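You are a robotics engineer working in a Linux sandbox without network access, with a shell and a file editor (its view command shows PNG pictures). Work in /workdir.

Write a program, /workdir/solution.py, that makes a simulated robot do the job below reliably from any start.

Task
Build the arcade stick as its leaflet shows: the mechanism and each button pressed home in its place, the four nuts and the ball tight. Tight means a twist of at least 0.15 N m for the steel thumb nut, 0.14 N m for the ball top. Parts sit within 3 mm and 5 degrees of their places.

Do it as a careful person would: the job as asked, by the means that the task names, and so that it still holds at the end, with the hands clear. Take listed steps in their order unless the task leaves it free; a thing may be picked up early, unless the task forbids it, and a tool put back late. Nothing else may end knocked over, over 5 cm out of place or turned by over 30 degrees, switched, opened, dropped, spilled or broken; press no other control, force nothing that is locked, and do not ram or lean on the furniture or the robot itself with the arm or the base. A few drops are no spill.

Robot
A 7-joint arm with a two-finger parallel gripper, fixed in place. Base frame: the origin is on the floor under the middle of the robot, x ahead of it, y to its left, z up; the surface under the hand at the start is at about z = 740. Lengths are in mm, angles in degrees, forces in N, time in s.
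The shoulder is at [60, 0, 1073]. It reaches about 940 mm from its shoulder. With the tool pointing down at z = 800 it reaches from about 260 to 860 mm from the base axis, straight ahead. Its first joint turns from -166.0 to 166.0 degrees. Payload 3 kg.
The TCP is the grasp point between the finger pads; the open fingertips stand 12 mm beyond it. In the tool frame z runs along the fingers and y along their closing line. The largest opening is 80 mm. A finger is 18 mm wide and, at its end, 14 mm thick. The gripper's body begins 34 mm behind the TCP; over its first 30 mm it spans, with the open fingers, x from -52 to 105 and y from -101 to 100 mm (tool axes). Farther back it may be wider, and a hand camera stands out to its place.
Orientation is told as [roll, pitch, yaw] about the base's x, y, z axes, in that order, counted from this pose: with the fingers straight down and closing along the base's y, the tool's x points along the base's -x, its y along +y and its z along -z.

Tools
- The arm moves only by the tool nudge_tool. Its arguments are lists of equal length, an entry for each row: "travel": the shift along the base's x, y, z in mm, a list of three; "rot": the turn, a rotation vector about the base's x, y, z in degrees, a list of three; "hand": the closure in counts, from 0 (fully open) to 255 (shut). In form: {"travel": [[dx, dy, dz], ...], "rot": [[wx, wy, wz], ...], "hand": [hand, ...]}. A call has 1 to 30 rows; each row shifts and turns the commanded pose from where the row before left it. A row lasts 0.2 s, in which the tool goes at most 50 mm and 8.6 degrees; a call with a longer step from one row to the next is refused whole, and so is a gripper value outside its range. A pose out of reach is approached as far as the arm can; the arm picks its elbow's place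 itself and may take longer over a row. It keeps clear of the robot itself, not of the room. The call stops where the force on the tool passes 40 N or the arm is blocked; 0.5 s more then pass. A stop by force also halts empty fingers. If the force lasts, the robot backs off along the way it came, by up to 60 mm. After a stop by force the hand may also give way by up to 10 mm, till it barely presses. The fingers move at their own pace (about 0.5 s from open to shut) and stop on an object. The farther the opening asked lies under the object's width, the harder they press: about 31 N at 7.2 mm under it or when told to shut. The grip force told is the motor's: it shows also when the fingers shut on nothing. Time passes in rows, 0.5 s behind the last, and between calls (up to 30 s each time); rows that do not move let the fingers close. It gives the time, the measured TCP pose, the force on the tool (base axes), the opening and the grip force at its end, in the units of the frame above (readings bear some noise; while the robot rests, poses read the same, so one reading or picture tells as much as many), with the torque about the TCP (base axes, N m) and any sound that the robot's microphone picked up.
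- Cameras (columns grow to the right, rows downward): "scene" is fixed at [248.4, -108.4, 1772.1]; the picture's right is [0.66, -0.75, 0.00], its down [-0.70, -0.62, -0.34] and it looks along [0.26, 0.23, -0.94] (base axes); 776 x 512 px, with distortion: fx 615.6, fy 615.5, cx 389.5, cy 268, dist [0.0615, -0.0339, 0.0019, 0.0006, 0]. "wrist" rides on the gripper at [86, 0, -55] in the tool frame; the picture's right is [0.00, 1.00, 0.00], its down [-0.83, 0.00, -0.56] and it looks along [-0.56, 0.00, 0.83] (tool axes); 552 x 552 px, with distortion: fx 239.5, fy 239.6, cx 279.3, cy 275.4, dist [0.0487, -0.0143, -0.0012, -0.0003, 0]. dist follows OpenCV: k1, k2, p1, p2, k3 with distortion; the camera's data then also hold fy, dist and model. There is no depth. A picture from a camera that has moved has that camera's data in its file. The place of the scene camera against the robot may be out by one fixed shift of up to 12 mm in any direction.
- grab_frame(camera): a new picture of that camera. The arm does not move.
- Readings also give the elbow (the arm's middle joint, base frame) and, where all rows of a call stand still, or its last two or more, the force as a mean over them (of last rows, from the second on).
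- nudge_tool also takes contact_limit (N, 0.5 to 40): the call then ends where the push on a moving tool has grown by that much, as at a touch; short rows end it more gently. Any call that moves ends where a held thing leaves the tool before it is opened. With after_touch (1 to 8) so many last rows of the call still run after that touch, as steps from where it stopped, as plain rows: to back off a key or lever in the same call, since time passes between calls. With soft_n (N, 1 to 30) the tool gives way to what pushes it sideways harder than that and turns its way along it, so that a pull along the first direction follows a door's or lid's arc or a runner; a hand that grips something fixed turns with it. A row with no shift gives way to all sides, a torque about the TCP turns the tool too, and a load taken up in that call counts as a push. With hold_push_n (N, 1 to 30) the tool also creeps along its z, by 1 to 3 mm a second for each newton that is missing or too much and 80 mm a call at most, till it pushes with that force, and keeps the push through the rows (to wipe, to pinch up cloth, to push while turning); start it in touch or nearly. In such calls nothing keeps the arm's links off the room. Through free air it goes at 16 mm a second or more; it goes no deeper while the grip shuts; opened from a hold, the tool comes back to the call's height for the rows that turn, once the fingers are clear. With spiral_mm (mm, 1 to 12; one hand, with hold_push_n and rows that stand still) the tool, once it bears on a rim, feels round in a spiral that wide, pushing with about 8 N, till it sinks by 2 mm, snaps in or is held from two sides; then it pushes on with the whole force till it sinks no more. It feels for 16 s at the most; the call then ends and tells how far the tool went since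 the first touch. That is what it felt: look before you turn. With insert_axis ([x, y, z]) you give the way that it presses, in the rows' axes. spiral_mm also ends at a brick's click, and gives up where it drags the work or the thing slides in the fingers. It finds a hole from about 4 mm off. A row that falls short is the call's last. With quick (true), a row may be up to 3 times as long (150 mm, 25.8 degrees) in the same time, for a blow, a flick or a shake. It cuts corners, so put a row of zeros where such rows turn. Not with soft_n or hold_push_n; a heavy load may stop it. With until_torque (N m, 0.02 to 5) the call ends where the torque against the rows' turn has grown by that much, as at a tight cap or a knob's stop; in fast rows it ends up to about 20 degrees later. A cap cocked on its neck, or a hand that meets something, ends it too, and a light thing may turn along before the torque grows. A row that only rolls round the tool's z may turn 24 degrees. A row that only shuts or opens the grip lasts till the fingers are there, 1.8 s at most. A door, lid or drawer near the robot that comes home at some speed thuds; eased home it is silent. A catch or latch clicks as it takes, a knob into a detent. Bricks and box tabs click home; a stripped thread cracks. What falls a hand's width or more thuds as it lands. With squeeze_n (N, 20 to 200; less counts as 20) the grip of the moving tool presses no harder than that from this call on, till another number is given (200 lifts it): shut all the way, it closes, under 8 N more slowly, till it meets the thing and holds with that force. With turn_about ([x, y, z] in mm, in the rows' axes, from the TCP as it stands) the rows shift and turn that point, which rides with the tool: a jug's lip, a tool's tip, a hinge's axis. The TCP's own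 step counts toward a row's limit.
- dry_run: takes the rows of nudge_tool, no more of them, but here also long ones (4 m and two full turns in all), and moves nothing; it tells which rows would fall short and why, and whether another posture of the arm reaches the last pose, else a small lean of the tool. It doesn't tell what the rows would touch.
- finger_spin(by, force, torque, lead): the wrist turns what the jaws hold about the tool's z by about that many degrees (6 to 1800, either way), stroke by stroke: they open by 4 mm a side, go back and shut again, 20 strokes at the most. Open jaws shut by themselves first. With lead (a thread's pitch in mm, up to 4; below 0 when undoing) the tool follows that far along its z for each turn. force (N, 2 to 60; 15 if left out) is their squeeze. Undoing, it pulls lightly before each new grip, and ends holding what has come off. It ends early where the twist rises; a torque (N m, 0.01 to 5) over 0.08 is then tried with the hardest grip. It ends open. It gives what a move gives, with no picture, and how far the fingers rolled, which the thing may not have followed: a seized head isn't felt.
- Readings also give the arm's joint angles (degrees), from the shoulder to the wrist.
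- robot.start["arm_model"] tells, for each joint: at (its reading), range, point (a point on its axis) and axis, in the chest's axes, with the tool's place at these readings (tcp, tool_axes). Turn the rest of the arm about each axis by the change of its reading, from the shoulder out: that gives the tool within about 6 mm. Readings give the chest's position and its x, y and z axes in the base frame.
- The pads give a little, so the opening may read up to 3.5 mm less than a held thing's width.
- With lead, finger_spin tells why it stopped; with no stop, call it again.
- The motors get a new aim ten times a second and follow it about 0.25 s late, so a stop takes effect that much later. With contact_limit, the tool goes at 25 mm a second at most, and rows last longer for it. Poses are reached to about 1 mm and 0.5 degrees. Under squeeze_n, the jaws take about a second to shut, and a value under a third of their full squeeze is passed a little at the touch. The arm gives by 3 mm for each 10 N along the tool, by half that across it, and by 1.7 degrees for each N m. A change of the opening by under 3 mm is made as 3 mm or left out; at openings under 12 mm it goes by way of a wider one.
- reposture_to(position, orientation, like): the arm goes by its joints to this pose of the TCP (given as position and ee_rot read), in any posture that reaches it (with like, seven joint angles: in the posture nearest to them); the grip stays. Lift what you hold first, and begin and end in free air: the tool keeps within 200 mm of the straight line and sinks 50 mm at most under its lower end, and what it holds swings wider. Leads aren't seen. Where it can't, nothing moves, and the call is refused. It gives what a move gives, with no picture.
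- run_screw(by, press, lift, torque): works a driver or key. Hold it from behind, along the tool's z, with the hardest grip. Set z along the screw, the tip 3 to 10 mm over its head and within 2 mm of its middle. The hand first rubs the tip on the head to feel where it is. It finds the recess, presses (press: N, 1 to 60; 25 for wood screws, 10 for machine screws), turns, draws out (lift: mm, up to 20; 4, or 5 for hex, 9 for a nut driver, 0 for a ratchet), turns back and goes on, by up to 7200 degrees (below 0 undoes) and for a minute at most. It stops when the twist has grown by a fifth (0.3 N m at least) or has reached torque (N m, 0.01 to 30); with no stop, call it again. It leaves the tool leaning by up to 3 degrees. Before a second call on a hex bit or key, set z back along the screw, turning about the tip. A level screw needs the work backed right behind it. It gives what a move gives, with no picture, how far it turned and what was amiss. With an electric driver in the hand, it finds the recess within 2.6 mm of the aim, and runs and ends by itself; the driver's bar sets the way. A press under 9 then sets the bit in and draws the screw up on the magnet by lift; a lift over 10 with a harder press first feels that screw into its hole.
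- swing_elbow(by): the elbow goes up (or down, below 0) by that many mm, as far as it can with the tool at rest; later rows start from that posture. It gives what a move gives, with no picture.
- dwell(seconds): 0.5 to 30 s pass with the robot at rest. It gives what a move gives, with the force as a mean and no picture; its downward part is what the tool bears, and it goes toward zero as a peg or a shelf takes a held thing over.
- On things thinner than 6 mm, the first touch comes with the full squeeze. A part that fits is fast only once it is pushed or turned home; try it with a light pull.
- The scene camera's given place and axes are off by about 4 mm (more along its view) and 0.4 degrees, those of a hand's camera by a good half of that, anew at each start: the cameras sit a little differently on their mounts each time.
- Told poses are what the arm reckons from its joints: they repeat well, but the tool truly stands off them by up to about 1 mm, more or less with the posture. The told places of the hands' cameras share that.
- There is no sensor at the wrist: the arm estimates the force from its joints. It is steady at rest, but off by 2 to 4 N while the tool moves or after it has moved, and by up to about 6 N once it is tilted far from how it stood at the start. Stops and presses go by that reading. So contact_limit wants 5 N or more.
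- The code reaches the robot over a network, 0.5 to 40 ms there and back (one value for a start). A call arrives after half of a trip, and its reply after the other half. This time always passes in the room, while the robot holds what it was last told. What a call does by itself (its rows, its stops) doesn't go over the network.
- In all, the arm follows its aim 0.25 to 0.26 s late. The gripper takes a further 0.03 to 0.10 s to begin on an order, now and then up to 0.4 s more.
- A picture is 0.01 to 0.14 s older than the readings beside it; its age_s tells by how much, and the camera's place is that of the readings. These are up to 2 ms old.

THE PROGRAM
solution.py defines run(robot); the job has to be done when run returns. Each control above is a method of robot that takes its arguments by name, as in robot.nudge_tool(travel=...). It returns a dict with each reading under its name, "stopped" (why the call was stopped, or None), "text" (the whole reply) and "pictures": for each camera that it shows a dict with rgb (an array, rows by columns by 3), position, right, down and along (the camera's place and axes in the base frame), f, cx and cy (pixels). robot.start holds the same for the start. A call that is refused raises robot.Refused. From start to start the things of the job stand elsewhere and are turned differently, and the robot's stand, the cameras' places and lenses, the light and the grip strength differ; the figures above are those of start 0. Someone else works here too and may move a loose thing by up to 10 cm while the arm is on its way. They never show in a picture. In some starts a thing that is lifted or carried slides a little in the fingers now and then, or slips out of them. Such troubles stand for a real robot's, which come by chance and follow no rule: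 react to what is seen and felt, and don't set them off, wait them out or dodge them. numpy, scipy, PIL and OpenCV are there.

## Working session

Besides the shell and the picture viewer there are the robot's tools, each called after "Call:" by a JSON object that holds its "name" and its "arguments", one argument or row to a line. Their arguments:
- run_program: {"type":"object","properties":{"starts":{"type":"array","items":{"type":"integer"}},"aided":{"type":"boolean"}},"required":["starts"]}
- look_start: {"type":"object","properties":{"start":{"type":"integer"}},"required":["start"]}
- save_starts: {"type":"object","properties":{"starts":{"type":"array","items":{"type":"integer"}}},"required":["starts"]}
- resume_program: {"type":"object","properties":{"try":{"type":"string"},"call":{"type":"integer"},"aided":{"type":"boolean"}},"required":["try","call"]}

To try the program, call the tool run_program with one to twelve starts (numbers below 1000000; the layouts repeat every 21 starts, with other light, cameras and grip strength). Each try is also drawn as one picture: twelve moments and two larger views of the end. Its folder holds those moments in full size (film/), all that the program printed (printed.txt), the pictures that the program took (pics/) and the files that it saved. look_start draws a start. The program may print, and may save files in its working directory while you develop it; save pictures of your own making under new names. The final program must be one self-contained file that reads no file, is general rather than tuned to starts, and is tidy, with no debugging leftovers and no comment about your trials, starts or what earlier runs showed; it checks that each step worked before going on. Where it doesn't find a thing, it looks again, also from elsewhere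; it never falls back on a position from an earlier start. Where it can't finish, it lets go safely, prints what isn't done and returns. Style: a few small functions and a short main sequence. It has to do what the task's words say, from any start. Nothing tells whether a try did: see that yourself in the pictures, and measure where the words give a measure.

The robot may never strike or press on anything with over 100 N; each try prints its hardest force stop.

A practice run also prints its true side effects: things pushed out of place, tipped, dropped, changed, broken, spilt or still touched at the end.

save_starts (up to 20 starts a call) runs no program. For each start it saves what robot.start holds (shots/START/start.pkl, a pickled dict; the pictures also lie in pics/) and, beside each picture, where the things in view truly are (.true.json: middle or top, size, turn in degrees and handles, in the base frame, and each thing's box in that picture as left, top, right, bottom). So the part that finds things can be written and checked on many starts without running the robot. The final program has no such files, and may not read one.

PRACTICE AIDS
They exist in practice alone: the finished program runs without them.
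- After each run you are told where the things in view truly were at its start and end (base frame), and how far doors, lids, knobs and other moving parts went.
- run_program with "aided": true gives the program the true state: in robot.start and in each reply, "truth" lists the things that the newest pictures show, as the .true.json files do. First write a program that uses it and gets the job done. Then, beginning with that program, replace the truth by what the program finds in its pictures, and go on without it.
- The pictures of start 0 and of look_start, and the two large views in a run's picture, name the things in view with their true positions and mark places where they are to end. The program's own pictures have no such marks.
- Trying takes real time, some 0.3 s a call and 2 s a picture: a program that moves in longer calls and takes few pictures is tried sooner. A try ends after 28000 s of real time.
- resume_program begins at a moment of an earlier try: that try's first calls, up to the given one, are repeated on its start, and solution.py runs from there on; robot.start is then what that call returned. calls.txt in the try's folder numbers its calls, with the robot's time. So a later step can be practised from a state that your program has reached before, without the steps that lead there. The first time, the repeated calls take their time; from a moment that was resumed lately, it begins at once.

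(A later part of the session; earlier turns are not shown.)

Call:
{"name": "run_program", "arguments": {
  "starts": [1,11,12,17,23,24,25,26,27,30,34,37],
  "aided": true
}}

```text
start 1: the program ran to its end; ended at 3547 s after 1020 calls; force stops 0; side effects: none; picture: runs/031_start1/film.png
truly, at the start (base frame, mm): encoder board middle [-7.0, 707.0, 769.0], turned -45.0 degrees; control panel middle [141.0, 803.0, 777.0], turned -45.0 degrees; shaft sleeve middle [427.0, 361.0, 771.0], turned -174.0 degrees; dust washer middle [438.0, 297.0, 764.0], turned -45.0 degrees; joystick mechanism middle [76.0, 601.0, 775.0], turned 44.0 degrees; ball top middle [385.0, 275.0, 767.0], turned -48.0 degrees; steel thumb nut middle [197.0, 536.0, 756.0], turned 90.0 degrees; steel thumb nut middle [206.0, 486.0, 756.0], turned -45.0 degrees; steel thumb nut middle [266.0, 471.0, 756.0], turned 24.0 degrees; steel thumb nut middle [286.0, 407.0, 756.0], turned -45.0 degrees; arcade button middle [552.0, 334.0, 770.0], turned -45.0 degrees; arcade button middle [631.0, 458.0, 768.0], turned -102.0 degrees; arcade button middle [644.0, 336.0, 770.0], turned -45.0 degrees; arcade button middle [507.0, 380.0, 770.0], turned -45.0 degrees; arcade button middle [554.0, 426.0, 770.0], turned -45.0 degrees; arcade button middle [257.0, 360.0, 768.0], turned 53.0 degrees
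truly, at the end (base frame, mm): encoder board middle [359.0, 532.0, 770.0], turned 134.0 degrees; control panel middle [326.0, 566.0, 805.0], turned -46.0 degrees; shaft sleeve middle [427.0, 361.0, 771.0], turned -174.0 degrees; dust washer middle [438.0, 298.0, 764.0], turned -45.0 degrees; joystick mechanism middle [274.0, 614.0, 801.0], turned 134.0 degrees; ball top middle [385.0, 276.0, 767.0], turned -48.0 degrees; steel thumb nut middle [197.0, 537.0, 756.0], turned 90.0 degrees; steel thumb nut middle [194.0, 600.0, 812.0], turned 146.0 degrees; steel thumb nut middle [266.0, 472.0, 756.0], turned 24.0 degrees; steel thumb nut middle [356.0, 434.0, 812.0], turned 105.0 degrees; arcade button middle [552.0, 335.0, 770.0], turned -45.0 degrees; arcade button middle [631.0, 459.0, 768.0], turned -102.0 degrees; arcade button middle [644.0, 336.0, 770.0], turned -45.0 degrees; arcade button middle [507.0, 380.0, 770.0], turned -45.0 degrees; arcade button middle [554.0, 427.0, 770.0], turned -45.0 degrees; arcade button middle [257.0, 361.0, 768.0], turned 53.0 degrees
Trouble with the joystick mechanism: a move was stopped: stopped in row 5: the held thing left the tool; the commanded pose is now the measured one.
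Trouble with the thumb nut: the thumb nut did not get tight.
Trouble with the thumb nut: the thumb nut did not get tight.
Trouble with the thumb nut: the thumb nut did not get tight.
Trouble with the thumb nut: the thumb nut did not get tight.
Trouble with the thumb nut: the thumb nut did not get tight.
Trouble with the thumb nut: the thumb nut did not get tight.
Trouble with the thumb nut: the thumb nut did not get tight.
Trouble with the thumb nut: the thumb nut did not come up.
Trouble with the thumb nut: the thumb nut did not come up.
Trouble with the thumb nut: the thumb nut did not come up.
Trouble with the thumb nut: the thumb nut did not come up.
FAILED 4 the thumb nut could not be built in

start 11: the program ran to its end; ended at 2904 s after 1058 calls; force stops 0; side effects: none; picture: runs/031_start11/film.png
truly, at the start (base frame, mm): encoder board middle [64.0, 707.0, 769.0], turned -45.0 degrees; control panel middle [211.0, 803.0, 777.0], turned -45.0 degrees; shaft sleeve middle [770.0, 363.0, 771.0], turned 60.0 degrees; dust washer middle [509.0, 297.0, 764.0], turned -45.0 degrees; joystick mechanism middle [150.0, 625.0, 775.0], turned 150.0 degrees; ball top middle [431.0, 274.0, 767.0], turned -96.0 degrees; steel thumb nut middle [238.0, 526.0, 756.0], turned -45.0 degrees; steel thumb nut middle [292.0, 470.0, 756.0], turned -4.0 degrees; steel thumb nut middle [327.0, 447.0, 756.0], turned 145.0 degrees; steel thumb nut middle [358.0, 427.0, 756.0], turned 33.0 degrees; arcade button middle [623.0, 334.0, 770.0], turned -45.0 degrees; arcade button middle [765.0, 496.0, 757.0], turned -121.0 degrees; arcade button middle [715.0, 336.0, 770.0], turned -45.0 degrees; arcade button middle [578.0, 380.0, 770.0], turned -45.0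 degrees; arcade button middle [557.0, 324.0, 768.0], turned -53.0 degrees; arcade button middle [447.0, 372.0, 768.0], turned 69.0 degrees
truly, at the end (base frame, mm): encoder board middle [432.0, 535.0, 770.0], turned -45.0 degrees; control panel middle [398.0, 569.0, 805.0], turned -46.0 degrees; shaft sleeve middle [770.0, 363.0, 771.0], turned 60.0 degrees; dust washer middle [509.0, 297.0, 764.0], turned -45.0 degrees; joystick mechanism middle [346.0, 616.0, 801.0], turned 135.0 degrees; ball top middle [431.0, 274.0, 767.0], turned -96.0 degrees; steel thumb nut middle [266.0, 601.0, 812.0], turned 161.0 degrees; steel thumb nut middle [429.0, 436.0, 812.0], turned 156.0 degrees; steel thumb nut middle [367.0, 701.0, 812.0], turned -52.0 degrees; steel thumb nut middle [530.0, 536.0, 812.0], turned -164.0 degrees; arcade button middle [414.0, 522.0, 799.0], turned -30.0 degrees; arcade button middle [765.0, 496.0, 757.0], turned -121.0 degrees; arcade button middle [715.0, 336.0, 770.0], turned -45.0 degrees; arcade button middle [381.0, 544.0, 799.0], turned -15.0 degrees; arcade button middle [410.0, 572.0, 799.0], turned -49.0 degrees; arcade button middle [437.0, 492.0, 799.0], turned 71.0 degrees
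Trouble with the thumb nut: the thumb nut did not get tight.
Trouble with the thumb nut: the thumb nut did not get tight.
Trouble with the thumb nut: the thumb nut did not get tight.
Trouble with the thumb nut: the thumb nut did not get tight.
Trouble with the red button: a move was stopped: stopped in row 8: the held thing left the tool; the commanded pose is now the measured one.
Trouble with the yellow button: there is no way to take the yellow button upright.
Trouble with the yellow button: there is no way to take the yellow button upright.
Trouble with the yellow button: there is no way to take the yellow button upright.
Trouble with the yellow button: there is no way to take the yellow button upright.
Trouble with the yellow button: there is no way to take the yellow button upright.
Trouble with the yellow button: there is no way to take the yellow button upright.
Trouble with the yellow button: a pose was out of reach.
FAILED 11 the yellow button could not be built in

start 12: the program ran to its end; ended at 1645 s after 627 calls; force stops 0; side effects: none; picture: runs/031_start12/film.png
truly, at the start (base frame, mm): encoder board middle [64.0, 636.0, 769.0], turned -45.0 degrees; control panel middle [211.0, 732.0, 777.0], turned -45.0 degrees; shaft sleeve middle [206.0, 419.0, 771.0], turned 168.0 degrees; dust washer middle [509.0, 226.0, 764.0], turned -45.0 degrees; joystick mechanism middle [156.0, 475.0, 775.0], turned -60.0 degrees; ball top middle [528.0, 96.0, 767.0], turned 9.0 degrees; steel thumb nut middle [238.0, 455.0, 756.0], turned -45.0 degrees; steel thumb nut middle [308.0, 426.0, 756.0], turned 35.0 degrees; steel thumb nut middle [317.0, 376.0, 756.0], turned -45.0 degrees; steel thumb nut middle [398.0, 334.0, 756.0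], turned 93.0 degrees; arcade button middle [623.0, 264.0, 770.0], turned -45.0 degrees; arcade button middle [639.0, 405.0, 768.0], turned 141.0 degrees; arcade button middle [715.0, 265.0, 770.0], turned -45.0 degrees; arcade button middle [578.0, 309.0, 770.0], turned -45.0 degrees; arcade button middle [548.0, 261.0, 768.0], turned -27.0 degrees; arcade button middle [783.0, 304.0, 768.0], turned -100.0 degrees
truly, at the end (base frame, mm): control panel middle [397.0, 498.0, 805.0], turned -44.0 degrees; shaft sleeve middle [206.0, 420.0, 771.0], turned 168.0 degrees; dust washer middle [509.0, 226.0, 764.0], turned -45.0 degrees; joystick mechanism middle [344.0, 544.0, 801.0], turned 136.0 degrees; ball top middle [528.0, 96.0, 767.0], turned 9.0 degrees; steel thumb nut middle [257.0, 598.0, 761.0], turned 15.0 degrees; steel thumb nut middle [214.0, 484.0, 756.0], turned 2.0 degrees; arcade button middle [639.0, 405.0, 768.0], turned 141.0 degrees; arcade button middle [784.0, 304.0, 768.0], turned -100.0 degrees; arcade stick kit board middle [379.0, 477.0, 757.0], turned -45.0 degrees; plywood housing middle [397.0, 498.0, 782.0], turned -44.0 degrees; arcade stick leaflet middle [564.0, 698.0, 873.0], turned -46.0 degrees
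Trouble with the thumb nut: the thumb nut did not get tight.
Trouble with the thumb nut: the thumb nut did not get tight.
Trouble with the thumb nut: the thumb nut did not go into its seat.
Trouble with the thumb nut: the thumb nut did not go into its seat.
Trouble with the thumb nut: the thumb nut did not go into its seat.
Trouble with the thumb nut: the fingers did not get round the part.
Trouble with the thumb nut: the thumb nut did not go into its seat.
FAILED 3 the thumb nut could not be built in

start 17: the program ran to its end; ended at 2340 s after 984 calls; force stops 0; side effects: none; picture: runs/031_start17/film.png
truly, at the start (base frame, mm): encoder board middle [99.0, 672.0, 769.0], turned -45.0 degrees; control panel middle [247.0, 767.0, 777.0], turned -45.0 degrees; shaft sleeve middle [453.0, 235.0, 771.0], turned -40.0 degrees; dust washer middle [544.0, 262.0, 764.0], turned -45.0 degrees; joystick mechanism middle [207.0, 533.0, 775.0], turned -59.0 degrees; ball top middle [431.0, 273.0, 767.0], turned -59.0 degrees; steel thumb nut middle [273.0, 491.0, 756.0], turned -45.0 degrees; steel thumb nut middle [368.0, 448.0, 756.0], turned -42.0 degrees; steel thumb nut middle [379.0, 390.0, 756.0], turned 143.0 degrees; steel thumb nut middle [432.0, 374.0, 756.0], turned -180.0 degrees; arcade button middle [605.0, 282.0, 768.0], turned -51.0 degrees; arcade button middle [485.0, 672.0, 768.0], turned -62.0 degrees; arcade button middle [750.0, 301.0, 770.0], turned -45.0 degrees; arcade button middle [645.0, 239.0, 768.0], turned 145.0 degrees; arcade button middle [660.0, 391.0, 770.0], turned -45.0 degrees; arcade button middle [761.0, 145.0, 757.0], turned -150.0 degrees
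truly, at the end (base frame, mm): control panel middle [434.0, 533.0, 805.0], turned -45.0 degrees; shaft sleeve middle [382.0, 579.0, 815.0], turned -41.0 degrees; dust washer middle [382.0, 579.0, 808.0], turned 15.0 degrees; ball top middle [381.0, 579.0, 853.0], turned -30.0 degrees; steel thumb nut middle [301.0, 564.0, 812.0], turned 156.0 degrees; steel thumb nut middle [402.0, 665.0, 812.0], turned 119.0 degrees; steel thumb nut middle [466.0, 401.0, 812.0], turned -54.0 degrees; arcade button middle [445.0, 535.0, 799.0], turned -35.0 degrees; arcade button middle [473.0, 456.0, 799.0], turned -17.0 degrees; arcade button middle [502.0, 484.0, 799.0], turned -30.0 degrees; arcade button middle [417.0, 507.0, 799.0], turned -125.0 degrees; arcade button middle [449.0, 486.0, 799.0], turned -30.0 degrees; arcade button middle [478.0, 514.0, 799.0], turned 23.0 degrees; start button middle [475.0, 573.0, 799.0], turned 0.0 degrees; start button middle [502.0, 546.0, 799.0], turned -11.0 degrees; plywood housing middle [434.0, 533.0, 782.0], turned -45.0 degrees

start 23: the program ran to its end; ended at 2834 s after 1200 calls; force stops 0; side effects: none; picture: runs/031_start23/film.png
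truly, at the start (base frame, mm): encoder board middle [495.0, 555.0, 769.0], turned -90.0 degrees; control panel middle [667.0, 518.0, 777.0], turned -90.0 degrees; shaft sleeve middle [463.0, 285.0, 771.0], turned 90.0 degrees; dust washer middle [520.0, -50.0, 764.0], turned -90.0 degrees; joystick mechanism middle [477.0, 350.0, 775.0], turned -60.0 degrees; ball top middle [755.0, -187.0, 767.0], turned 24.0 degrees; steel thumb nut middle [506.0, 282.0, 756.0], turned 177.0 degrees; steel thumb nut middle [490.0, 248.0, 756.0], turned -90.0 degrees; steel thumb nut middle [490.0, 192.0, 756.0], turned -90.0 degrees; steel thumb nut middle [522.0, 121.0, 756.0], turned -83.0 degrees; arcade button middle [627.0, -104.0, 770.0], turned -90.0 degrees; arcade button middle [764.0, 8.0, 768.0], turned 135.0 degrees; arcade button middle [693.0, -168.0, 770.0], turned -90.0 degrees; arcade button middle [591.0, -32.0, 768.0], turned 66.0 degrees; arcade button middle [693.0, -40.0, 770.0], turned -90.0 degrees; arcade button middle [442.0, 184.0, 768.0], turned -103.0 degrees
truly, at the end (base frame, mm): control panel middle [634.0, 220.0, 805.0], turned -90.0 degrees; shaft sleeve middle [630.0, 291.0, 816.0], turned 92.0 degrees; dust washer middle [630.0, 291.0, 808.0], turned -12.0 degrees; ball top middle [630.0, 290.0, 855.0], turned 69.0 degrees; steel thumb nut middle [705.0, 336.0, 812.0], turned -74.0 degrees; steel thumb nut middle [704.0, 104.0, 812.0], turned 80.0 degrees; steel thumb nut middle [563.0, 336.0, 812.0], turned 115.0 degrees; steel thumb nut middle [562.0, 104.0, 812.0], turned 77.0 degrees; arcade button middle [644.0, 214.0, 799.0], turned -60.0 degrees; arcade button middle [652.0, 176.0, 799.0], turned -166.0 degrees; arcade button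 middle [648.0, 138.0, 799.0], turned -59.0 degrees; arcade button middle [604.0, 214.0, 799.0], turned 78.0 degrees; arcade button middle [612.0, 176.0, 799.0], turned -75.0 degrees; arcade button middle [608.0, 138.0, 799.0], turned -87.0 degrees; start button middle [692.0, 221.0, 799.0], turned -44.0 degrees; start button middle [692.0, 183.0, 799.0], turned -75.0 degrees
Trouble with the thumb nut: the thumb nut is no longer there.
Trouble with the ball top: the ball top did not go home.
Trouble with the ball top: the ball top did not go home.
Trouble with the ball top: the ball top did not go home.
Trouble with the ball top: the ball top did not go home.
Trouble with the ball top: the ball top did not go home.
Trouble with the ball top: the ball top did not go home.
Trouble with the ball top: the ball top did not go home.
FAILED 17 the ball top could not be built in

start 24: the program ran to its end; ended at 3481 s after 1018 calls; force stops 0; side effects: none; picture: runs/031_start24/film.png
truly, at the start (base frame, mm): encoder board middle [28.0, 742.0, 769.0], turned -45.0 degrees; control panel middle [176.0, 838.0, 777.0], turned -45.0 degrees; shaft sleeve middle [371.0, 361.0, 771.0], turned 111.0 degrees; dust washer middle [474.0, 332.0, 764.0], turned -45.0 degrees; joystick mechanism middle [129.0, 663.0, 775.0], turned 109.0 degrees; ball top middle [801.0, 339.0, 756.0], turned 0.0 degrees; steel thumb nut middle [209.0, 582.0, 756.0], turned -70.0 degrees; steel thumb nut middle [257.0, 540.0, 756.0], turned -100.0 degrees; steel thumb nut middle [345.0, 468.0, 756.0], turned 24.0 degrees; steel thumb nut middle [321.0, 443.0, 756.0], turned -45.0 degrees; arcade button middle [588.0, 370.0, 770.0], turned -45.0 degrees; arcade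 button middle [549.0, 552.0, 768.0], turned 110.0 degrees; arcade button middle [571.0, 303.0, 768.0], turned -142.0 degrees; arcade button middle [542.0, 415.0, 770.0], turned -45.0 degrees; arcade button middle [589.0, 462.0, 770.0], turned -45.0 degrees; arcade button middle [430.0, 280.0, 768.0], turned -120.0 degrees
truly, at the end (base frame, mm): encoder board middle [395.0, 567.0, 770.0], turned -46.0 degrees; control panel middle [361.0, 602.0, 805.0], turned -45.0 degrees; shaft sleeve middle [371.0, 361.0, 771.0], turned 111.0 degrees; dust washer middle [474.0, 333.0, 764.0], turned -45.0 degrees; joystick mechanism middle [310.0, 648.0, 801.0], turned 135.0 degrees; ball top middle [801.0, 339.0, 756.0], turned 0.0 degrees; steel thumb nut middle [209.0, 583.0, 756.0], turned -70.0 degrees; steel thumb nut middle [393.0, 469.0, 812.0], turned 55.0 degrees; steel thumb nut middle [345.0, 469.0, 756.0], turned 24.0 degrees; steel thumb nut middle [230.0, 634.0, 812.0], turned 130.0 degrees; arcade button middle [549.0, 552.0, 768.0], turned 110.0 degrees; arcade button middle [430.0, 280.0, 768.0], turned -120.0 degrees; arcade stick kit board middle [343.0, 584.0, 757.0], turned -45.0 degrees; plywood housing middle [362.0, 601.0, 782.0], turned -45.0 degrees; arcade stick leaflet middle [544.0, 795.0, 873.0], turned -46.0 degrees
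Trouble with the thumb nut: the thumb nut did not get tight.
Trouble with the thumb nut: the thumb nut did not get tight.
Trouble with the thumb nut: the thumb nut did not get tight.
Trouble with the thumb nut: the thumb nut did not get tight.
Trouble with the thumb nut: the thumb nut did not get tight.
Trouble with the thumb nut: the thumb nut did not get tight.
Trouble with the thumb nut: the thumb nut did not come up.
Trouble with the thumb nut: the thumb nut did not come up.
Trouble with the thumb nut: the thumb nut did not come up.
Trouble with the thumb nut: the thumb nut did not come up.
Trouble with the thumb nut: the thumb nut did not come up.
FAILED 4 the thumb nut could not be built in

start 25: the program ran to its end; ended at 1572 s after 588 calls; force stops 0; side effects: none; picture: runs/031_start25/film.png
truly, at the start (base frame, mm): encoder board middle [134.0, 707.0, 769.0], turned -45.0 degrees; control panel middle [282.0, 803.0, 777.0], turned -45.0 degrees; shaft sleeve middle [651.0, 156.0, 771.0], turned 19.0 degrees; dust washer middle [580.0, 297.0, 764.0], turned -45.0 degrees; joystick mechanism middle [166.0, 592.0, 775.0], turned -136.0 degrees; ball top middle [677.0, 245.0, 767.0], turned 26.0 degrees; steel thumb nut middle [325.0, 556.0, 756.0], turned -165.0 degrees; steel thumb nut middle [348.0, 486.0, 756.0], turned -45.0 degrees; steel thumb nut middle [380.0, 461.0, 756.0], turned 51.0 degrees; steel thumb nut middle [436.0, 423.0, 756.0], turned -123.0 degrees; arcade button middle [694.0, 334.0, 770.0], turned -45.0 degrees; arcade button middle [781.0, 442.0, 768.0], turned -148.0 degrees; arcade button middle [786.0, 336.0, 770.0], turned -45.0 degrees; arcade button middle [648.0, 380.0, 770.0], turned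 -45.0 degrees; arcade button middle [695.0, 426.0, 770.0], turned -45.0 degrees; arcade button middle [779.0, 165.0, 757.0], turned -146.0 degrees
truly, at the end (base frame, mm): encoder board middle [501.0, 532.0, 770.0], turned -46.0 degrees; control panel middle [468.0, 567.0, 805.0], turned -46.0 degrees; shaft sleeve middle [651.0, 156.0, 771.0], turned 19.0 degrees; dust washer middle [580.0, 297.0, 764.0], turned -45.0 degrees; joystick mechanism middle [417.0, 614.0, 801.0], turned 134.0 degrees; ball top middle [678.0, 245.0, 767.0], turned 26.0 degrees; steel thumb nut middle [497.0, 434.0, 812.0], turned -10.0 degrees; steel thumb nut middle [348.0, 487.0, 756.0], turned -45.0 degrees; steel thumb nut middle [381.0, 461.0, 756.0], turned 51.0 degrees; steel thumb nut middle [336.0, 601.0, 812.0], turned 80.0 degrees; arcade button middle [694.0, 335.0, 770.0], turned -45.0 degrees; arcade button middle [782.0, 442.0, 768.0], turned -148.0 degrees; arcade button middle [786.0, 336.0, 770.0], turned -45.0 degrees; arcade button middle [649.0, 380.0, 770.0], turned -45.0 degrees; arcade button middle [695.0, 426.0, 770.0], turned -45.0 degrees; arcade button middle [779.0, 165.0, 757.0], turned -146.0 degrees
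Trouble with the thumb nut: the thumb nut did not get tight.
Trouble with the thumb nut: a move was stopped: stopped in row 2: the held thing left the tool; the commanded pose is now the measured one.
Trouble with the thumb nut: a move was stopped: stopped in row 1: the held thing left the tool; the commanded pose is now the measured one.
Trouble with the thumb nut: the thumb nut did not come up.
Trouble with the thumb nut: the thumb nut did not come up.
Trouble with the thumb nut: a move was stopped: stopped in row 1: the held thing left the tool; the commanded pose is now the measured one.
FAILED 4 the thumb nut could not be built in

start 26: the program ran to its end; ended at 2363 s after 934 calls; force stops 0; side effects: none; picture: runs/031_start26/film.png
truly, at the start (base frame, mm): encoder board middle [64.0, 636.0, 769.0], turned -45.0 degrees; control panel middle [211.0, 732.0, 777.0], turned -45.0 degrees; shaft sleeve middle [720.0, 177.0, 760.0], turned 62.0 degrees; dust washer middle [509.0, 226.0, 764.0], turned -45.0 degrees; joystick mechanism middle [159.0, 527.0, 775.0], turned -142.0 degrees; ball top middle [600.0, 83.0, 767.0], turned -82.0 degrees; steel thumb nut middle [238.0, 455.0, 756.0], turned -45.0 degrees; steel thumb nut middle [277.0, 416.0, 756.0], turned -45.0 degrees; steel thumb nut middle [317.0, 376.0, 756.0], turned -45.0 degrees; steel thumb nut middle [356.0, 337.0, 756.0], turned -45.0 degrees; arcade button middle [580.0, 233.0, 766.0], turned 119.0 degrees; arcade button middle [443.0, 629.0, 768.0], turned 143.0 degrees; arcade button middle [715.0, 265.0, 770.0], turned -45.0 degrees; arcade button middle [578.0, 309.0, 770.0], turned -45.0 degrees; arcade button middle [624.0, 356.0, 770.0], turned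 -45.0 degrees; arcade button middle [451.0, 313.0, 768.0], turned -169.0 degrees
truly, at the end (base frame, mm): control panel middle [396.0, 497.0, 805.0], turned -45.0 degrees; shaft sleeve middle [344.0, 543.0, 815.0], turned 108.0 degrees; dust washer middle [344.0, 543.0, 808.0], turned 30.0 degrees; ball top middle [344.0, 544.0, 853.0], turned -37.0 degrees; steel thumb nut middle [264.0, 529.0, 812.0], turned 156.0 degrees; steel thumb nut middle [364.0, 629.0, 812.0], turned 144.0 degrees; steel thumb nut middle [529.0, 466.0, 812.0], turned 118.0 degrees; steel thumb nut middle [429.0, 365.0, 812.0], turned 118.0 degrees; arcade button middle [408.0, 499.0, 799.0], turned 45.0 degrees; arcade button middle [440.0, 478.0, 799.0], turned -171.0 degrees; arcade button middle [464.0, 449.0, 799.0], turned -30.0 degrees; arcade button middle [379.0, 471.0, 799.0], turned -31.0 degrees; arcade button middle [412.0, 450.0, 799.0], turned -30.0 degrees; arcade button middle [436.0, 420.0, 799.0], turned 177.0 degrees; start button middle [437.0, 538.0, 799.0], turned 1.0 degrees; start button middle [464.0, 511.0, 799.0], turned -78.0 degrees

start 27: the program ran to its end; ended at 2642 s after 1188 calls; force stops 0; side effects: none; picture: runs/031_start27/film.png
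truly, at the start (base frame, mm): encoder board middle [99.0, 672.0, 769.0], turned -45.0 degrees; control panel middle [247.0, 767.0, 777.0], turned -45.0 degrees; shaft sleeve middle [485.0, 226.0, 771.0], turned 158.0 degrees; dust washer middle [544.0, 262.0, 764.0], turned -45.0 degrees; joystick mechanism middle [222.0, 537.0, 775.0], turned -49.0 degrees; ball top middle [799.0, 391.0, 757.0], turned -12.0 degrees; steel thumb nut middle [273.0, 491.0, 756.0], turned -45.0 degrees; steel thumb nut middle [313.0, 451.0, 756.0], turned -45.0 degrees; steel thumb nut middle [352.0, 412.0, 756.0], turned -45.0 degrees; steel thumb nut middle [392.0, 372.0, 756.0], turned -45.0 degrees; arcade button middle [658.0, 299.0, 770.0], turned -45.0 degrees; arcade button middle [489.0, 646.0, 768.0], turned -38.0 degrees; arcade button middle [750.0, 301.0, 770.0], turned -45.0 degrees; arcade button middle [613.0, 344.0, 770.0], turned -45.0 degrees; arcade button middle [660.0, 391.0, 770.0], turned -45.0 degrees; arcade button middle [555.0, 169.0, 768.0], turned 116.0 degrees
truly, at the end (base frame, mm): control panel middle [434.0, 534.0, 805.0], turned -45.0 degrees; shaft sleeve middle [381.0, 581.0, 815.0], turned -172.0 degrees; dust washer middle [382.0, 581.0, 808.0], turned 47.0 degrees; ball top middle [382.0, 581.0, 853.0], turned -91.0 degrees; steel thumb nut middle [301.0, 566.0, 812.0], turned 159.0 degrees; steel thumb nut middle [403.0, 666.0, 812.0], turned 113.0 degrees; steel thumb nut middle [565.0, 501.0, 812.0], turned 116.0 degrees; steel thumb nut middle [464.0, 401.0, 812.0], turned 109.0 degrees; arcade button middle [445.0, 536.0, 799.0], turned -31.0 degrees; arcade button middle [473.0, 457.0, 799.0], turned 19.0 degrees; arcade button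 middle [502.0, 485.0, 799.0], turned -15.0 degrees; arcade button middle [417.0, 508.0, 799.0], turned -31.0 degrees; arcade button middle [449.0, 487.0, 799.0], turned -30.0 degrees; arcade button middle [478.0, 515.0, 799.0], turned 147.0 degrees; start button middle [502.0, 548.0, 799.0], turned -27.0 degrees; start button middle [475.0, 575.0, 799.0], turned 59.0 degrees
Trouble with the white button: the white button has slipped out.
Trouble with the ball top: the ball top has slid in the fingers.
Trouble with the ball top: the ball top has slid in the fingers.
Trouble with the ball top: the ball top has slid in the fingers.

start 30: the program ran to its end; ended at 2844 s after 1376 calls; force stops 1, the hardest at 40 N; side effects: none; picture: runs/031_start30/film.png
truly, at the start (base frame, mm): encoder board middle [28.0, 672.0, 769.0], turned -45.0 degrees; control panel middle [176.0, 767.0, 777.0], turned -45.0 degrees; shaft sleeve middle [594.0, 180.0, 771.0], turned 63.0 degrees; dust washer middle [474.0, 262.0, 764.0], turned -45.0 degrees; joystick mechanism middle [132.0, 612.0, 775.0], turned 40.0 degrees; ball top middle [484.0, 190.0, 767.0], turned 126.0 degrees; steel thumb nut middle [202.0, 532.0, 756.0], turned 35.0 degrees; steel thumb nut middle [274.0, 443.0, 756.0], turned -52.0 degrees; steel thumb nut middle [349.0, 363.0, 756.0], turned -49.0 degrees; steel thumb nut middle [332.0, 404.0, 756.0], turned 84.0 degrees; arcade button middle [588.0, 299.0, 770.0], turned -45.0 degrees; arcade button middle [395.0, 679.0, 768.0], turned 40.0 degrees; arcade button middle [680.0, 301.0, 770.0], turned -45.0 degrees; arcade button middle [537.0, 273.0, 768.0], turned -66.0 degrees; arcade button middle [589.0, 391.0, 770.0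], turned -45.0 degrees; arcade button middle [477.0, 351.0, 768.0], turned 169.0 degrees
truly, at the end (base frame, mm): control panel middle [367.0, 534.0, 805.0], turned -45.0 degrees; shaft sleeve middle [313.0, 581.0, 815.0], turned 124.0 degrees; dust washer middle [313.0, 581.0, 808.0], turned -90.0 degrees; ball top middle [314.0, 581.0, 853.0], turned 179.0 degrees; steel thumb nut middle [498.0, 502.0, 812.0], turned 166.0 degrees; steel thumb nut middle [233.0, 566.0, 812.0], turned 149.0 degrees; steel thumb nut middle [397.0, 402.0, 812.0], turned 96.0 degrees; steel thumb nut middle [334.0, 666.0, 812.0], turned -117.0 degrees; arcade button middle [378.0, 537.0, 799.0], turned -15.0 degrees; arcade button middle [410.0, 516.0, 799.0], turned 83.0 degrees; arcade button middle [434.0, 486.0, 799.0], turned -35.0 degrees; arcade button middle [349.0, 509.0, 799.0], turned -19.0 degrees; arcade button middle [382.0, 487.0, 799.0], turned -33.0 degrees; arcade button middle [406.0, 458.0, 799.0], turned 154.0 degrees; start button middle [408.0, 575.0, 799.0], turned 0.0 degrees; start button middle [434.0, 548.0, 799.0], turned -12.0 degrees
Trouble with the ball top: the mechanism does not stay in its clips.
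Trouble with the ball top: the mechanism does not stay in its clips.
Trouble with the ball top: the mechanism does not stay in its clips.
Trouble with the ball top: the mechanism does not stay in its clips.
Trouble with the ball top: the mechanism does not stay in its clips.
Trouble with the ball top: the mechanism does not stay in its clips.
Trouble with the ball top: the mechanism does not stay in its clips.
FAILED 17 the ball top could not be built in

start 34: the program ran to its end; ended at 2913 s after 1007 calls; force stops 1, the hardest at 40 N; side effects: none; picture: runs/031_start34/film.png
truly, at the start (base frame, mm): encoder board middle [445.0, 505.0, 769.0], turned -90.0 degrees; control panel middle [617.0, 468.0, 777.0], turned -90.0 degrees; shaft sleeve middle [398.0, 230.0, 771.0], turned 138.0 degrees; dust washer middle [470.0, -100.0, 764.0], turned -90.0 degrees; joystick mechanism middle [401.0, 345.0, 775.0], turned -112.0 degrees; ball top middle [415.0, -206.0, 767.0], turned 106.0 degrees; steel thumb nut middle [440.0, 254.0, 756.0], turned -90.0 degrees; steel thumb nut middle [440.0, 217.0, 756.0], turned 124.0 degrees; steel thumb nut middle [463.0, 160.0, 756.0], turned 4.0 degrees; steel thumb nut middle [440.0, 86.0, 756.0], turned -90.0 degrees; arcade button middle [525.0, -189.0, 768.0], turned 177.0 degrees; arcade button middle [715.0, 21.0, 768.0], turned -43.0 degrees; arcade button middle [643.0, -218.0, 770.0], turned -90.0 degrees; arcade button middle [577.0, -90.0, 770.0], turned -90.0 degrees; arcade button middle [643.0, -90.0, 770.0], turned -90.0 degrees; arcade button middle [394.0, -126.0, 768.0], turned -22.0 degrees
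truly, at the end (base frame, mm): control panel middle [583.0, 170.0, 805.0], turned -90.0 degrees; shaft sleeve middle [578.0, 240.0, 815.0], turned 124.0 degrees; dust washer middle [578.0, 240.0, 808.0], turned -60.0 degrees; ball top middle [579.0, 240.0, 853.0], turned 167.0 degrees; steel thumb nut middle [654.0, 54.0, 812.0], turned 81.0 degrees; steel thumb nut middle [654.0, 286.0, 812.0], turned -41.0 degrees; steel thumb nut middle [512.0, 54.0, 812.0], turned 168.0 degrees; steel thumb nut middle [512.0, 286.0, 812.0], turned 111.0 degrees; arcade button middle [593.0, 164.0, 799.0], turned -137.0 degrees; arcade button middle [601.0, 126.0, 799.0], turned 17.0 degrees; arcade button middle [597.0, 88.0, 799.0], turned -60.0 degrees; arcade button middle [553.0, 164.0, 799.0], turned -58.0 degrees; arcade button middle [561.0, 126.0, 799.0], turned -58.0 degrees; arcade button middle [557.0, 88.0, 799.0], turned 9.0 degrees; start button middle [641.0, 170.0, 799.0], turned -45.0 degrees; start button middle [641.0, 132.0, 799.0], turned -56.0 degrees
Trouble with the thumb nut: the thumb nut did not get tight.

start 37: the program ran to its end; ended at 2171 s after 750 calls; force stops 1, the hardest at 40 N; side effects: none; picture: runs/031_start37/film.png
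truly, at the start (base frame, mm): encoder board middle [28.0, 601.0, 769.0], turned -45.0 degrees; control panel middle [176.0, 696.0, 777.0], turned -45.0 degrees; shaft sleeve middle [754.0, 201.0, 746.0], turned 45.0 degrees; dust washer middle [474.0, 191.0, 764.0], turned -45.0 degrees; joystick mechanism middle [121.0, 434.0, 764.0], turned 34.0 degrees; ball top middle [413.0, 269.0, 767.0], turned -72.0 degrees; steel thumb nut middle [203.0, 433.0, 756.0], turned 95.0 degrees; steel thumb nut middle [242.0, 380.0, 756.0], turned -45.0 degrees; steel thumb nut middle [281.0, 341.0, 756.0], turned -45.0 degrees; steel thumb nut middle [321.0, 301.0, 756.0], turned -45.0 degrees; arcade button middle [588.0, 228.0, 770.0], turned -45.0 degrees; arcade button middle [633.0, 378.0, 768.0], turned -100.0 degrees; arcade button middle [680.0, 230.0, 770.0], turned -45.0 degrees; arcade button middle [542.0, 274.0, 770.0], turned -45.0 degrees; arcade button middle [589.0, 320.0, 770.0], turned -45.0 degrees; arcade button middle [460.0, 103.0, 768.0], turned -168.0 degrees
truly, at the end (base frame, mm): encoder board middle [396.0, 426.0, 770.0], turned -45.0 degrees; control panel middle [362.0, 460.0, 805.0], turned -46.0 degrees; shaft sleeve middle [754.0, 201.0, 746.0], turned 45.0 degrees; dust washer middle [474.0, 191.0, 764.0], turned -45.0 degrees; joystick mechanism middle [310.0, 507.0, 801.0], turned 135.0 degrees; ball top middle [413.0, 269.0, 767.0], turned -72.0 degrees; steel thumb nut middle [203.0, 434.0, 756.0], turned 95.0 degrees; steel thumb nut middle [230.0, 492.0, 812.0], turned 160.0 degrees; steel thumb nut middle [338.0, 265.0, 756.0], turned -103.0 degrees; steel thumb nut middle [393.0, 328.0, 812.0], turned 105.0 degrees; arcade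 button middle [588.0, 229.0, 770.0], turned -45.0 degrees; arcade button middle [633.0, 379.0, 768.0], turned -100.0 degrees; arcade button middle [680.0, 230.0, 770.0], turned -45.0 degrees; arcade button middle [543.0, 274.0, 770.0], turned -45.0 degrees; arcade button middle [589.0, 321.0, 770.0], turned -45.0 degrees; start button middle [635.0, 275.0, 770.0], turned -45.0 degrees
Trouble with the thumb nut: the thumb nut did not get tight.
Trouble with the thumb nut: the thumb nut did not get tight.
Trouble with the thumb nut: the thumb nut did not get tight.
Trouble with the thumb nut: the thumb nut did not go into its seat.
Trouble with the thumb nut: the thumb nut did not go into its seat.
Trouble with the thumb nut: the thumb nut did not go into its seat.
Trouble with the thumb nut: the thumb nut did not go into its seat.
FAILED 4 the thumb nut could not be built in
```

```bash
cd /workdir; for s in 1 11 12 17 24 25 26 27 30 34 37 23; do echo == $s; grep -E 'wring|spin |pull' runs/031_start$s/log.txt | cut -c1-170 | head -14; done
```

```text
== 1
   spin [-115.3  -71.3   84. ] fingers rolled: 1090.0 | strokes: 7
   spin [-115.7  -71.3   83.4] fingers rolled: 965.0 | strokes: 8 | stopped: the twist at the wrist rose to the torque asked for
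   wring 0.09 0.05 = 0.04 31.0
   wring 0.07 -0.04 = 0.11 31.3
   spin [-114.8  -71.8   86.8] fingers rolled: 635.0 | strokes: 8
   wring 0.04 -0.01 = 0.05 30.9
   wring -0.02 -0.03 = 0.01 31.1
   spin [-115.6  -71.3   86. ] fingers rolled: 930.0 | strokes: 6
   wring 0.08 -0.01 = 0.09 31.7
   wring -0.01 0.0 = -0.01 31.2
   spin [-115.2  -72.2   85.6] fingers rolled: 630.0 | strokes: 8
   wring 0.03 -0.01 = 0.04 31.1
   wring 0.17 0.14 = 0.03 31.1
   spin [-116.   -71.4   85.3] fingers rolled: 134.0 | strokes: 5 | stopped: the twist at the wrist rose to the torque asked for
== 11
   spin [-115.5  -70.8   80.6] fingers rolled: 1090.0 | strokes: 7
   spin [-115.7  -71.2   82.3] fingers rolled: 955.0 | strokes: 9 | stopped: the twist at the wrist rose to the torque asked for
   wring 0.02 -0.02 = 0.04 43.2
   wring 0.25 0.03 = 0.22 43.1
   spin [116.  -71.3  81.6] fingers rolled: 1080.0 | strokes: 7
   spin [116.2 -71.9  84.6] fingers rolled: 954.0 | strokes: 9 | stopped: the twist at the wrist rose to the torque asked for
   wring 0.24 0.14 = 0.1 42.7
   wring 0.29 0.2 = 0.09 43.2
   spin [116.3 -71.1  84.3] fingers rolled: 9.0 | strokes: 2 | stopped: the twist at the wrist rose to the torque asked for
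   wring 0.29 0.12 = 0.17 43.2
   wring 0.24 0.15 = 0.09 42.7
   spin [117.2 -71.6  85.3] fingers rolled: 22.0 | strokes: 2 | stopped: the twist at the wrist rose to the torque asked for
   wring 0.06 -0.04 = 0.1 42.5
   wring 0.21 0.04 = 0.17 42.8
== 12
   spin [-116.3  -71.4   81.4] fingers rolled: 1100.0 | strokes: 7
   spin [-116.1  -71.8   82. ] fingers rolled: 988.0 | strokes: 9 | stopped: the twist at the wrist rose to the torque asked for
   wring 0.04 -0.12 = 0.16 29.6
   wring 0.0 -0.14 = 0.14 29.4
   spin [-115.8  -72.1   85.2] fingers rolled: 162.0 | strokes: 4 | stopped: the twist at the wrist rose to the torque asked for
   wring -0.02 -0.06 = 0.04 29.3
   wring 0.12 -0.01 = 0.13 29.6
   spin [-116.2  -72.3   85.4] fingers rolled: 132.0 | strokes: 4 | stopped: the twist at the wrist rose to the torque asked for
   wring 0.11 0.05 = 0.06 28.9
   wring 0.02 -0.06 = 0.08 29.4
   spin [-116.5  -72.6   85.3] fingers rolled: 125.0 | strokes: 5 | stopped: the twist at the wrist rose to the torque asked for
   wring -0.02 -0.02 = 0.0 28.9
   wring -0.04 -0.13 = 0.09 29.0
   spin [-116.8  -73.6   85.1] fingers rolled: 295.0 | strokes: 7 | stopped: the twist at the wrist rose to the torque asked for
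== 17
   spin [-116.7  -71.1   82.9] fingers rolled: 1100.0 | strokes: 7
   spin [-116.7  -71.8   84.6] fingers rolled: 929.0 | strokes: 9 | stopped: the twist at the wrist rose to the torque asked for
   wring 0.15 0.08 = 0.07 37.2
   wring 0.24 0.18 = 0.06 36.6
   spin [-116.7  -72.5   85. ] fingers rolled: 372.0 | strokes: 8
   wring 0.18 0.09 = 0.09 37.0
   wring 0.13 0.15 = -0.02 36.8
   spin [-115.4  -71.8   84.5] fingers rolled: 38.0 | strokes: 2 | stopped: the twist at the wrist rose to the torque asked for
   wring 0.03 -0.06 = 0.09 37.1
   wring 0.21 0.08 = 0.13 36.8
   spin [-115.2  -73.3   86.4] fingers rolled: 384.0 | strokes: 6
   wring 0.23 0.09 = 0.14 37.1
   wring 0.23 0.22 = 0.01 36.9
   spin [-115.4  -70.5   85.2] fingers rolled: 2.0 | strokes: 2 | stopped: the twist at the wrist rose to the torque asked for
== 24
   spin [-116.2  -70.9   84. ] fingers rolled: 1090.0 | strokes: 7
   spin [-115.6  -71.4   85.4] fingers rolled: 942.0 | strokes: 8 | stopped: the twist at the wrist rose to the torque asked for
   wring -0.01 0.01 = -0.02 34.3
   wring -0.04 -0.07 = 0.03 34.0
   spin [-115.9  -71.5   84.4] fingers rolled: 681.0 | strokes: 8
   wring -0.02 0.01 = -0.03 33.7
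   wring 0.1 0.0 = 0.1 34.2
   spin [-115.7  -71.4   85.2] fingers rolled: 145.0 | strokes: 6 | stopped: the twist at the wrist rose to the torque asked for
   wring 0.21 0.13 = 0.08 34.3
   wring 0.19 0.02 = 0.17 34.7
   spin [-116.3  -72.4   85.1] fingers rolled: 652.0 | strokes: 9
   wring 0.08 0.08 = 0.0 34.0
   wring -0.09 -0.11 = 0.02 34.3
   spin [-115.9  -70.6   84.7] fingers rolled: 46.0 | strokes: 2 | stopped: the twist at the wrist rose to the torque asked for
== 25
   spin [-115.2  -70.9   82. ] fingers rolled: 1100.0 | strokes: 7
   spin [-115.   -71.9   82.5] fingers rolled: 926.0 | strokes: 9 | stopped: the twist at the wrist rose to the torque asked for
   wring 0.35 0.22 = 0.13 26.9
   wring 0.27 0.24 = 0.03 25.4
   spin [-115.3  -71.    85.2] fingers rolled: 17.0 | strokes: 2 | stopped: the twist at the wrist rose to the torque asked for
   wring 0.2 0.15 = 0.05 25.9
   wring 0.38 0.23 = 0.15 26.2
   spin [-115.6  -71.9   84.2] fingers rolled: 292.0 | strokes: 6 | stopped: the twist at the wrist rose to the torque asked for
   wring 0.26 0.12 = 0.14 26.0
   wring 0.19 0.04 = 0.15 26.4
   spin [-115.   -71.3   84.6] fingers rolled: 37.0 | strokes: 2 | stopped: the twist at the wrist rose to the torque asked for
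   wring 0.3 0.18 = 0.12 26.2
   wring 0.28 0.14 = 0.14 25.5
   spin [-115.4  -71.6   84.2] fingers rolled: 223.0 | strokes: 5 | stopped: the twist at the wrist rose to the torque asked for
== 26
   spin [-115.6  -71.2   82.3] fingers rolled: 1100.0 | strokes: 7
   spin [-114.9  -72.    80.8] fingers rolled: 936.0 | strokes: 8 | stopped: the twist at the wrist rose to the torque asked for
   wring 0.32 0.22 = 0.1 38.0
   wring 0.15 0.05 = 0.1 38.1
   spin [-115.7  -71.6   85.1] fingers rolled: 211.0 | strokes: 5 | stopped: the twist at the wrist rose to the torque asked for
   wring 0.18 0.14 = 0.04 37.9
   wring 0.13 0.03 = 0.1 38.2
   spin [-115.5  -71.6   85.2] fingers rolled: 303.0 | strokes: 6 | stopped: the twist at the wrist rose to the torque asked for
   wring 0.14 0.05 = 0.09 37.7
   wring 0.12 0.06 = 0.06 37.9
   spin [-115.9  -71.5   84.6] fingers rolled: 141.0 | strokes: 4 | stopped: the twist at the wrist rose to the torque asked for
   wring 0.14 0.04 = 0.1 37.8
   wring 0.2 0.04 = 0.16 38.2
   spin [-115.4  -71.8   84.4] fingers rolled: 574.0 | strokes: 8 | stopped: the twist at the wrist rose to the torque asked for
== 27
   spin [-115.8  -72.2   83.2] fingers rolled: 1100.0 | strokes: 7
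   spin [-115.8  -72.4   84.4] fingers rolled: 929.0 | strokes: 9 | stopped: the twist at the wrist rose to the torque asked for
   wring 0.24 0.1 = 0.14 35.2
   wring 0.23 0.12 = 0.11 35.0
   spin [-116.   -72.    84.3] fingers rolled: 35.0 | strokes: 2 | stopped: the twist at the wrist rose to the torque asked for
   wring 0.13 0.03 = 0.1 35.3
   wring 0.33 0.15 = 0.18 34.8
   spin [-115.8  -72.4   85.4] fingers rolled: 49.0 | strokes: 2 | stopped: the twist at the wrist rose to the torque asked for
   wring 0.24 0.11 = 0.13 35.1
   wring 0.26 0.11 = 0.15 34.5
   spin [-116.   -72.5   84.5] fingers rolled: 8.0 | strokes: 2 | stopped: the twist at the wrist rose to the torque asked for
   wring 0.28 0.05 = 0.23 34.9
   spin [115.8 -71.7  83.2] fingers rolled: 1080.0 | strokes: 7
   spin [116.3 -71.3  84.3] fingers rolled: 966.0 | strokes: 8 | stopped: the twist at the wrist rose to the torque asked for
== 30
   spin [-115.8  -71.3   81.7] fingers rolled: 1090.0 | strokes: 7
   spin [-116.3  -71.2   81.2] fingers rolled: 940.0 | strokes: 9 | stopped: the twist at the wrist rose to the torque asked for
   wring 0.22 0.06 = 0.16 42.8
   wring -0.12 -0.05 = -0.07 42.7
   spin [-115.7  -71.8   84.8] fingers rolled: 144.0 | strokes: 4 | stopped: the twist at the wrist rose to the torque asked for
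   wring 0.29 0.07 = 0.22 43.4
   spin [113.9 -71.1  83.6] fingers rolled: 1080.0 | strokes: 7
   spin [115.1 -71.   83.1] fingers rolled: 928.0 | strokes: 9 | stopped: the twist at the wrist rose to the torque asked for
   wring -0.03 -0.15 = 0.12 43.0
   wring -0.12 -0.14 = 0.02 43.3
   spin [115.8 -71.7  85.3] fingers rolled: 144.0 | strokes: 5 | stopped: the twist at the wrist rose to the torque asked for
   wring 0.19 -0.03 = 0.22 43.2
   spin [114.9  70.5  82.2] fingers rolled: 1070.0 | strokes: 7
   spin [115.1  70.3  82.3] fingers rolled: 994.0 | strokes: 8 | stopped: the twist at the wrist rose to the torque asked for
== 34
   spin [-115.3  -71.4   82.9] fingers rolled: 1100.0 | strokes: 7
   spin [-115.6  -71.3   84.2] fingers rolled: 937.0 | strokes: 8 | stopped: the twist at the wrist rose to the torque asked for
   wring -0.01 -0.09 = 0.08 32.3
   wring -0.13 -0.22 = 0.09 32.0
   spin [-115.3  -71.    85.1] fingers rolled: 560.0 | strokes: 8
   wring -0.02 -0.09 = 0.07 32.5
   wring -0.03 -0.08 = 0.05 31.8
   spin [-115.6  -71.8   84.9] fingers rolled: 450.0 | strokes: 5 | stopped: the twist at the wrist rose to the torque asked for
   wring -0.03 -0.06 = 0.03 31.4
   wring 0.05 -0.11 = 0.16 32.1
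   spin [-115.2  -71.2   85.7] fingers rolled: 48.0 | strokes: 2 | stopped: the twist at the wrist rose to the torque asked for
   wring -0.02 -0.06 = 0.04 31.8
   wring -0.01 -0.02 = 0.01 31.4
   spin [-115.6  -72.    85.3] fingers rolled: 199.0 | strokes: 6 | stopped: the twist at the wrist rose to the torque asked for
== 37
   spin [-116.   -71.6   82.8] fingers rolled: 1100.0 | strokes: 7
   spin [-116.1  -71.8   81.3] fingers rolled: 945.0 | strokes: 9 | stopped: the twist at the wrist rose to the torque asked for
   wring -0.02 -0.05 = 0.03 32.8
   wring 0.16 0.14 = 0.02 33.1
   spin [-116.1  -71.    84.6] fingers rolled: 31.0 | strokes: 2 | stopped: the twist at the wrist rose to the torque asked for
   wring 0.1 0.02 = 0.08 33.2
   wring 0.05 -0.04 = 0.09 33.8
   spin [-115.8  -72.7   84.1] fingers rolled: 87.0 | strokes: 3 | stopped: the twist at the wrist rose to the torque asked for
   wring 0.22 0.04 = 0.18 33.0
   wring 0.25 0.09 = 0.16 33.5
   spin [-115.8  -72.6   85.6] fingers rolled: 358.0 | strokes: 7 | stopped: the twist at the wrist rose to the torque asked for
   wring 0.04 0.03 = 0.01 33.2
   wring 0.3 0.12 = 0.18 33.2
   spin [-116.2  -72.7   84.4] fingers rolled: 312.0 | strokes: 7 | stopped: the twist at the wrist rose to the torque asked for
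== 23
   spin [-115.5  -70.9   82. ] fingers rolled: 1090.0 | strokes: 7
   spin [-116.6  -71.2   85. ] fingers rolled: 955.0 | strokes: 9 | stopped: the twist at the wrist rose to the torque asked for
   wring 0.16 0.05 = 0.11 37.2
   wring 0.25 0.1 = 0.15 36.9
   spin [-115.9  -70.9   84.6] fingers rolled: 23.0 | strokes: 2 | stopped: the twist at the wrist rose to the torque asked for
   wring 0.07 -0.01 = 0.08 37.1
   wring 0.17 -0.03 = 0.2 36.9
   spin [115.6 -71.5  81.6] fingers rolled: 1090.0 | strokes: 7
   spin [116.  -71.9  80.8] fingers rolled: 940.0 | strokes: 8 | stopped: the twist at the wrist rose to the torque asked for
   wring -0.15 -0.26 = 0.11 37.1
   wring -0.02 -0.05 = 0.03 36.8
   spin [116.1 -72.6  84.9] fingers rolled: 498.0 | strokes: 8
   wring -0.08 -0.19 = 0.11 36.9
   wring 0.13 -0.05 = 0.18 37.1
```

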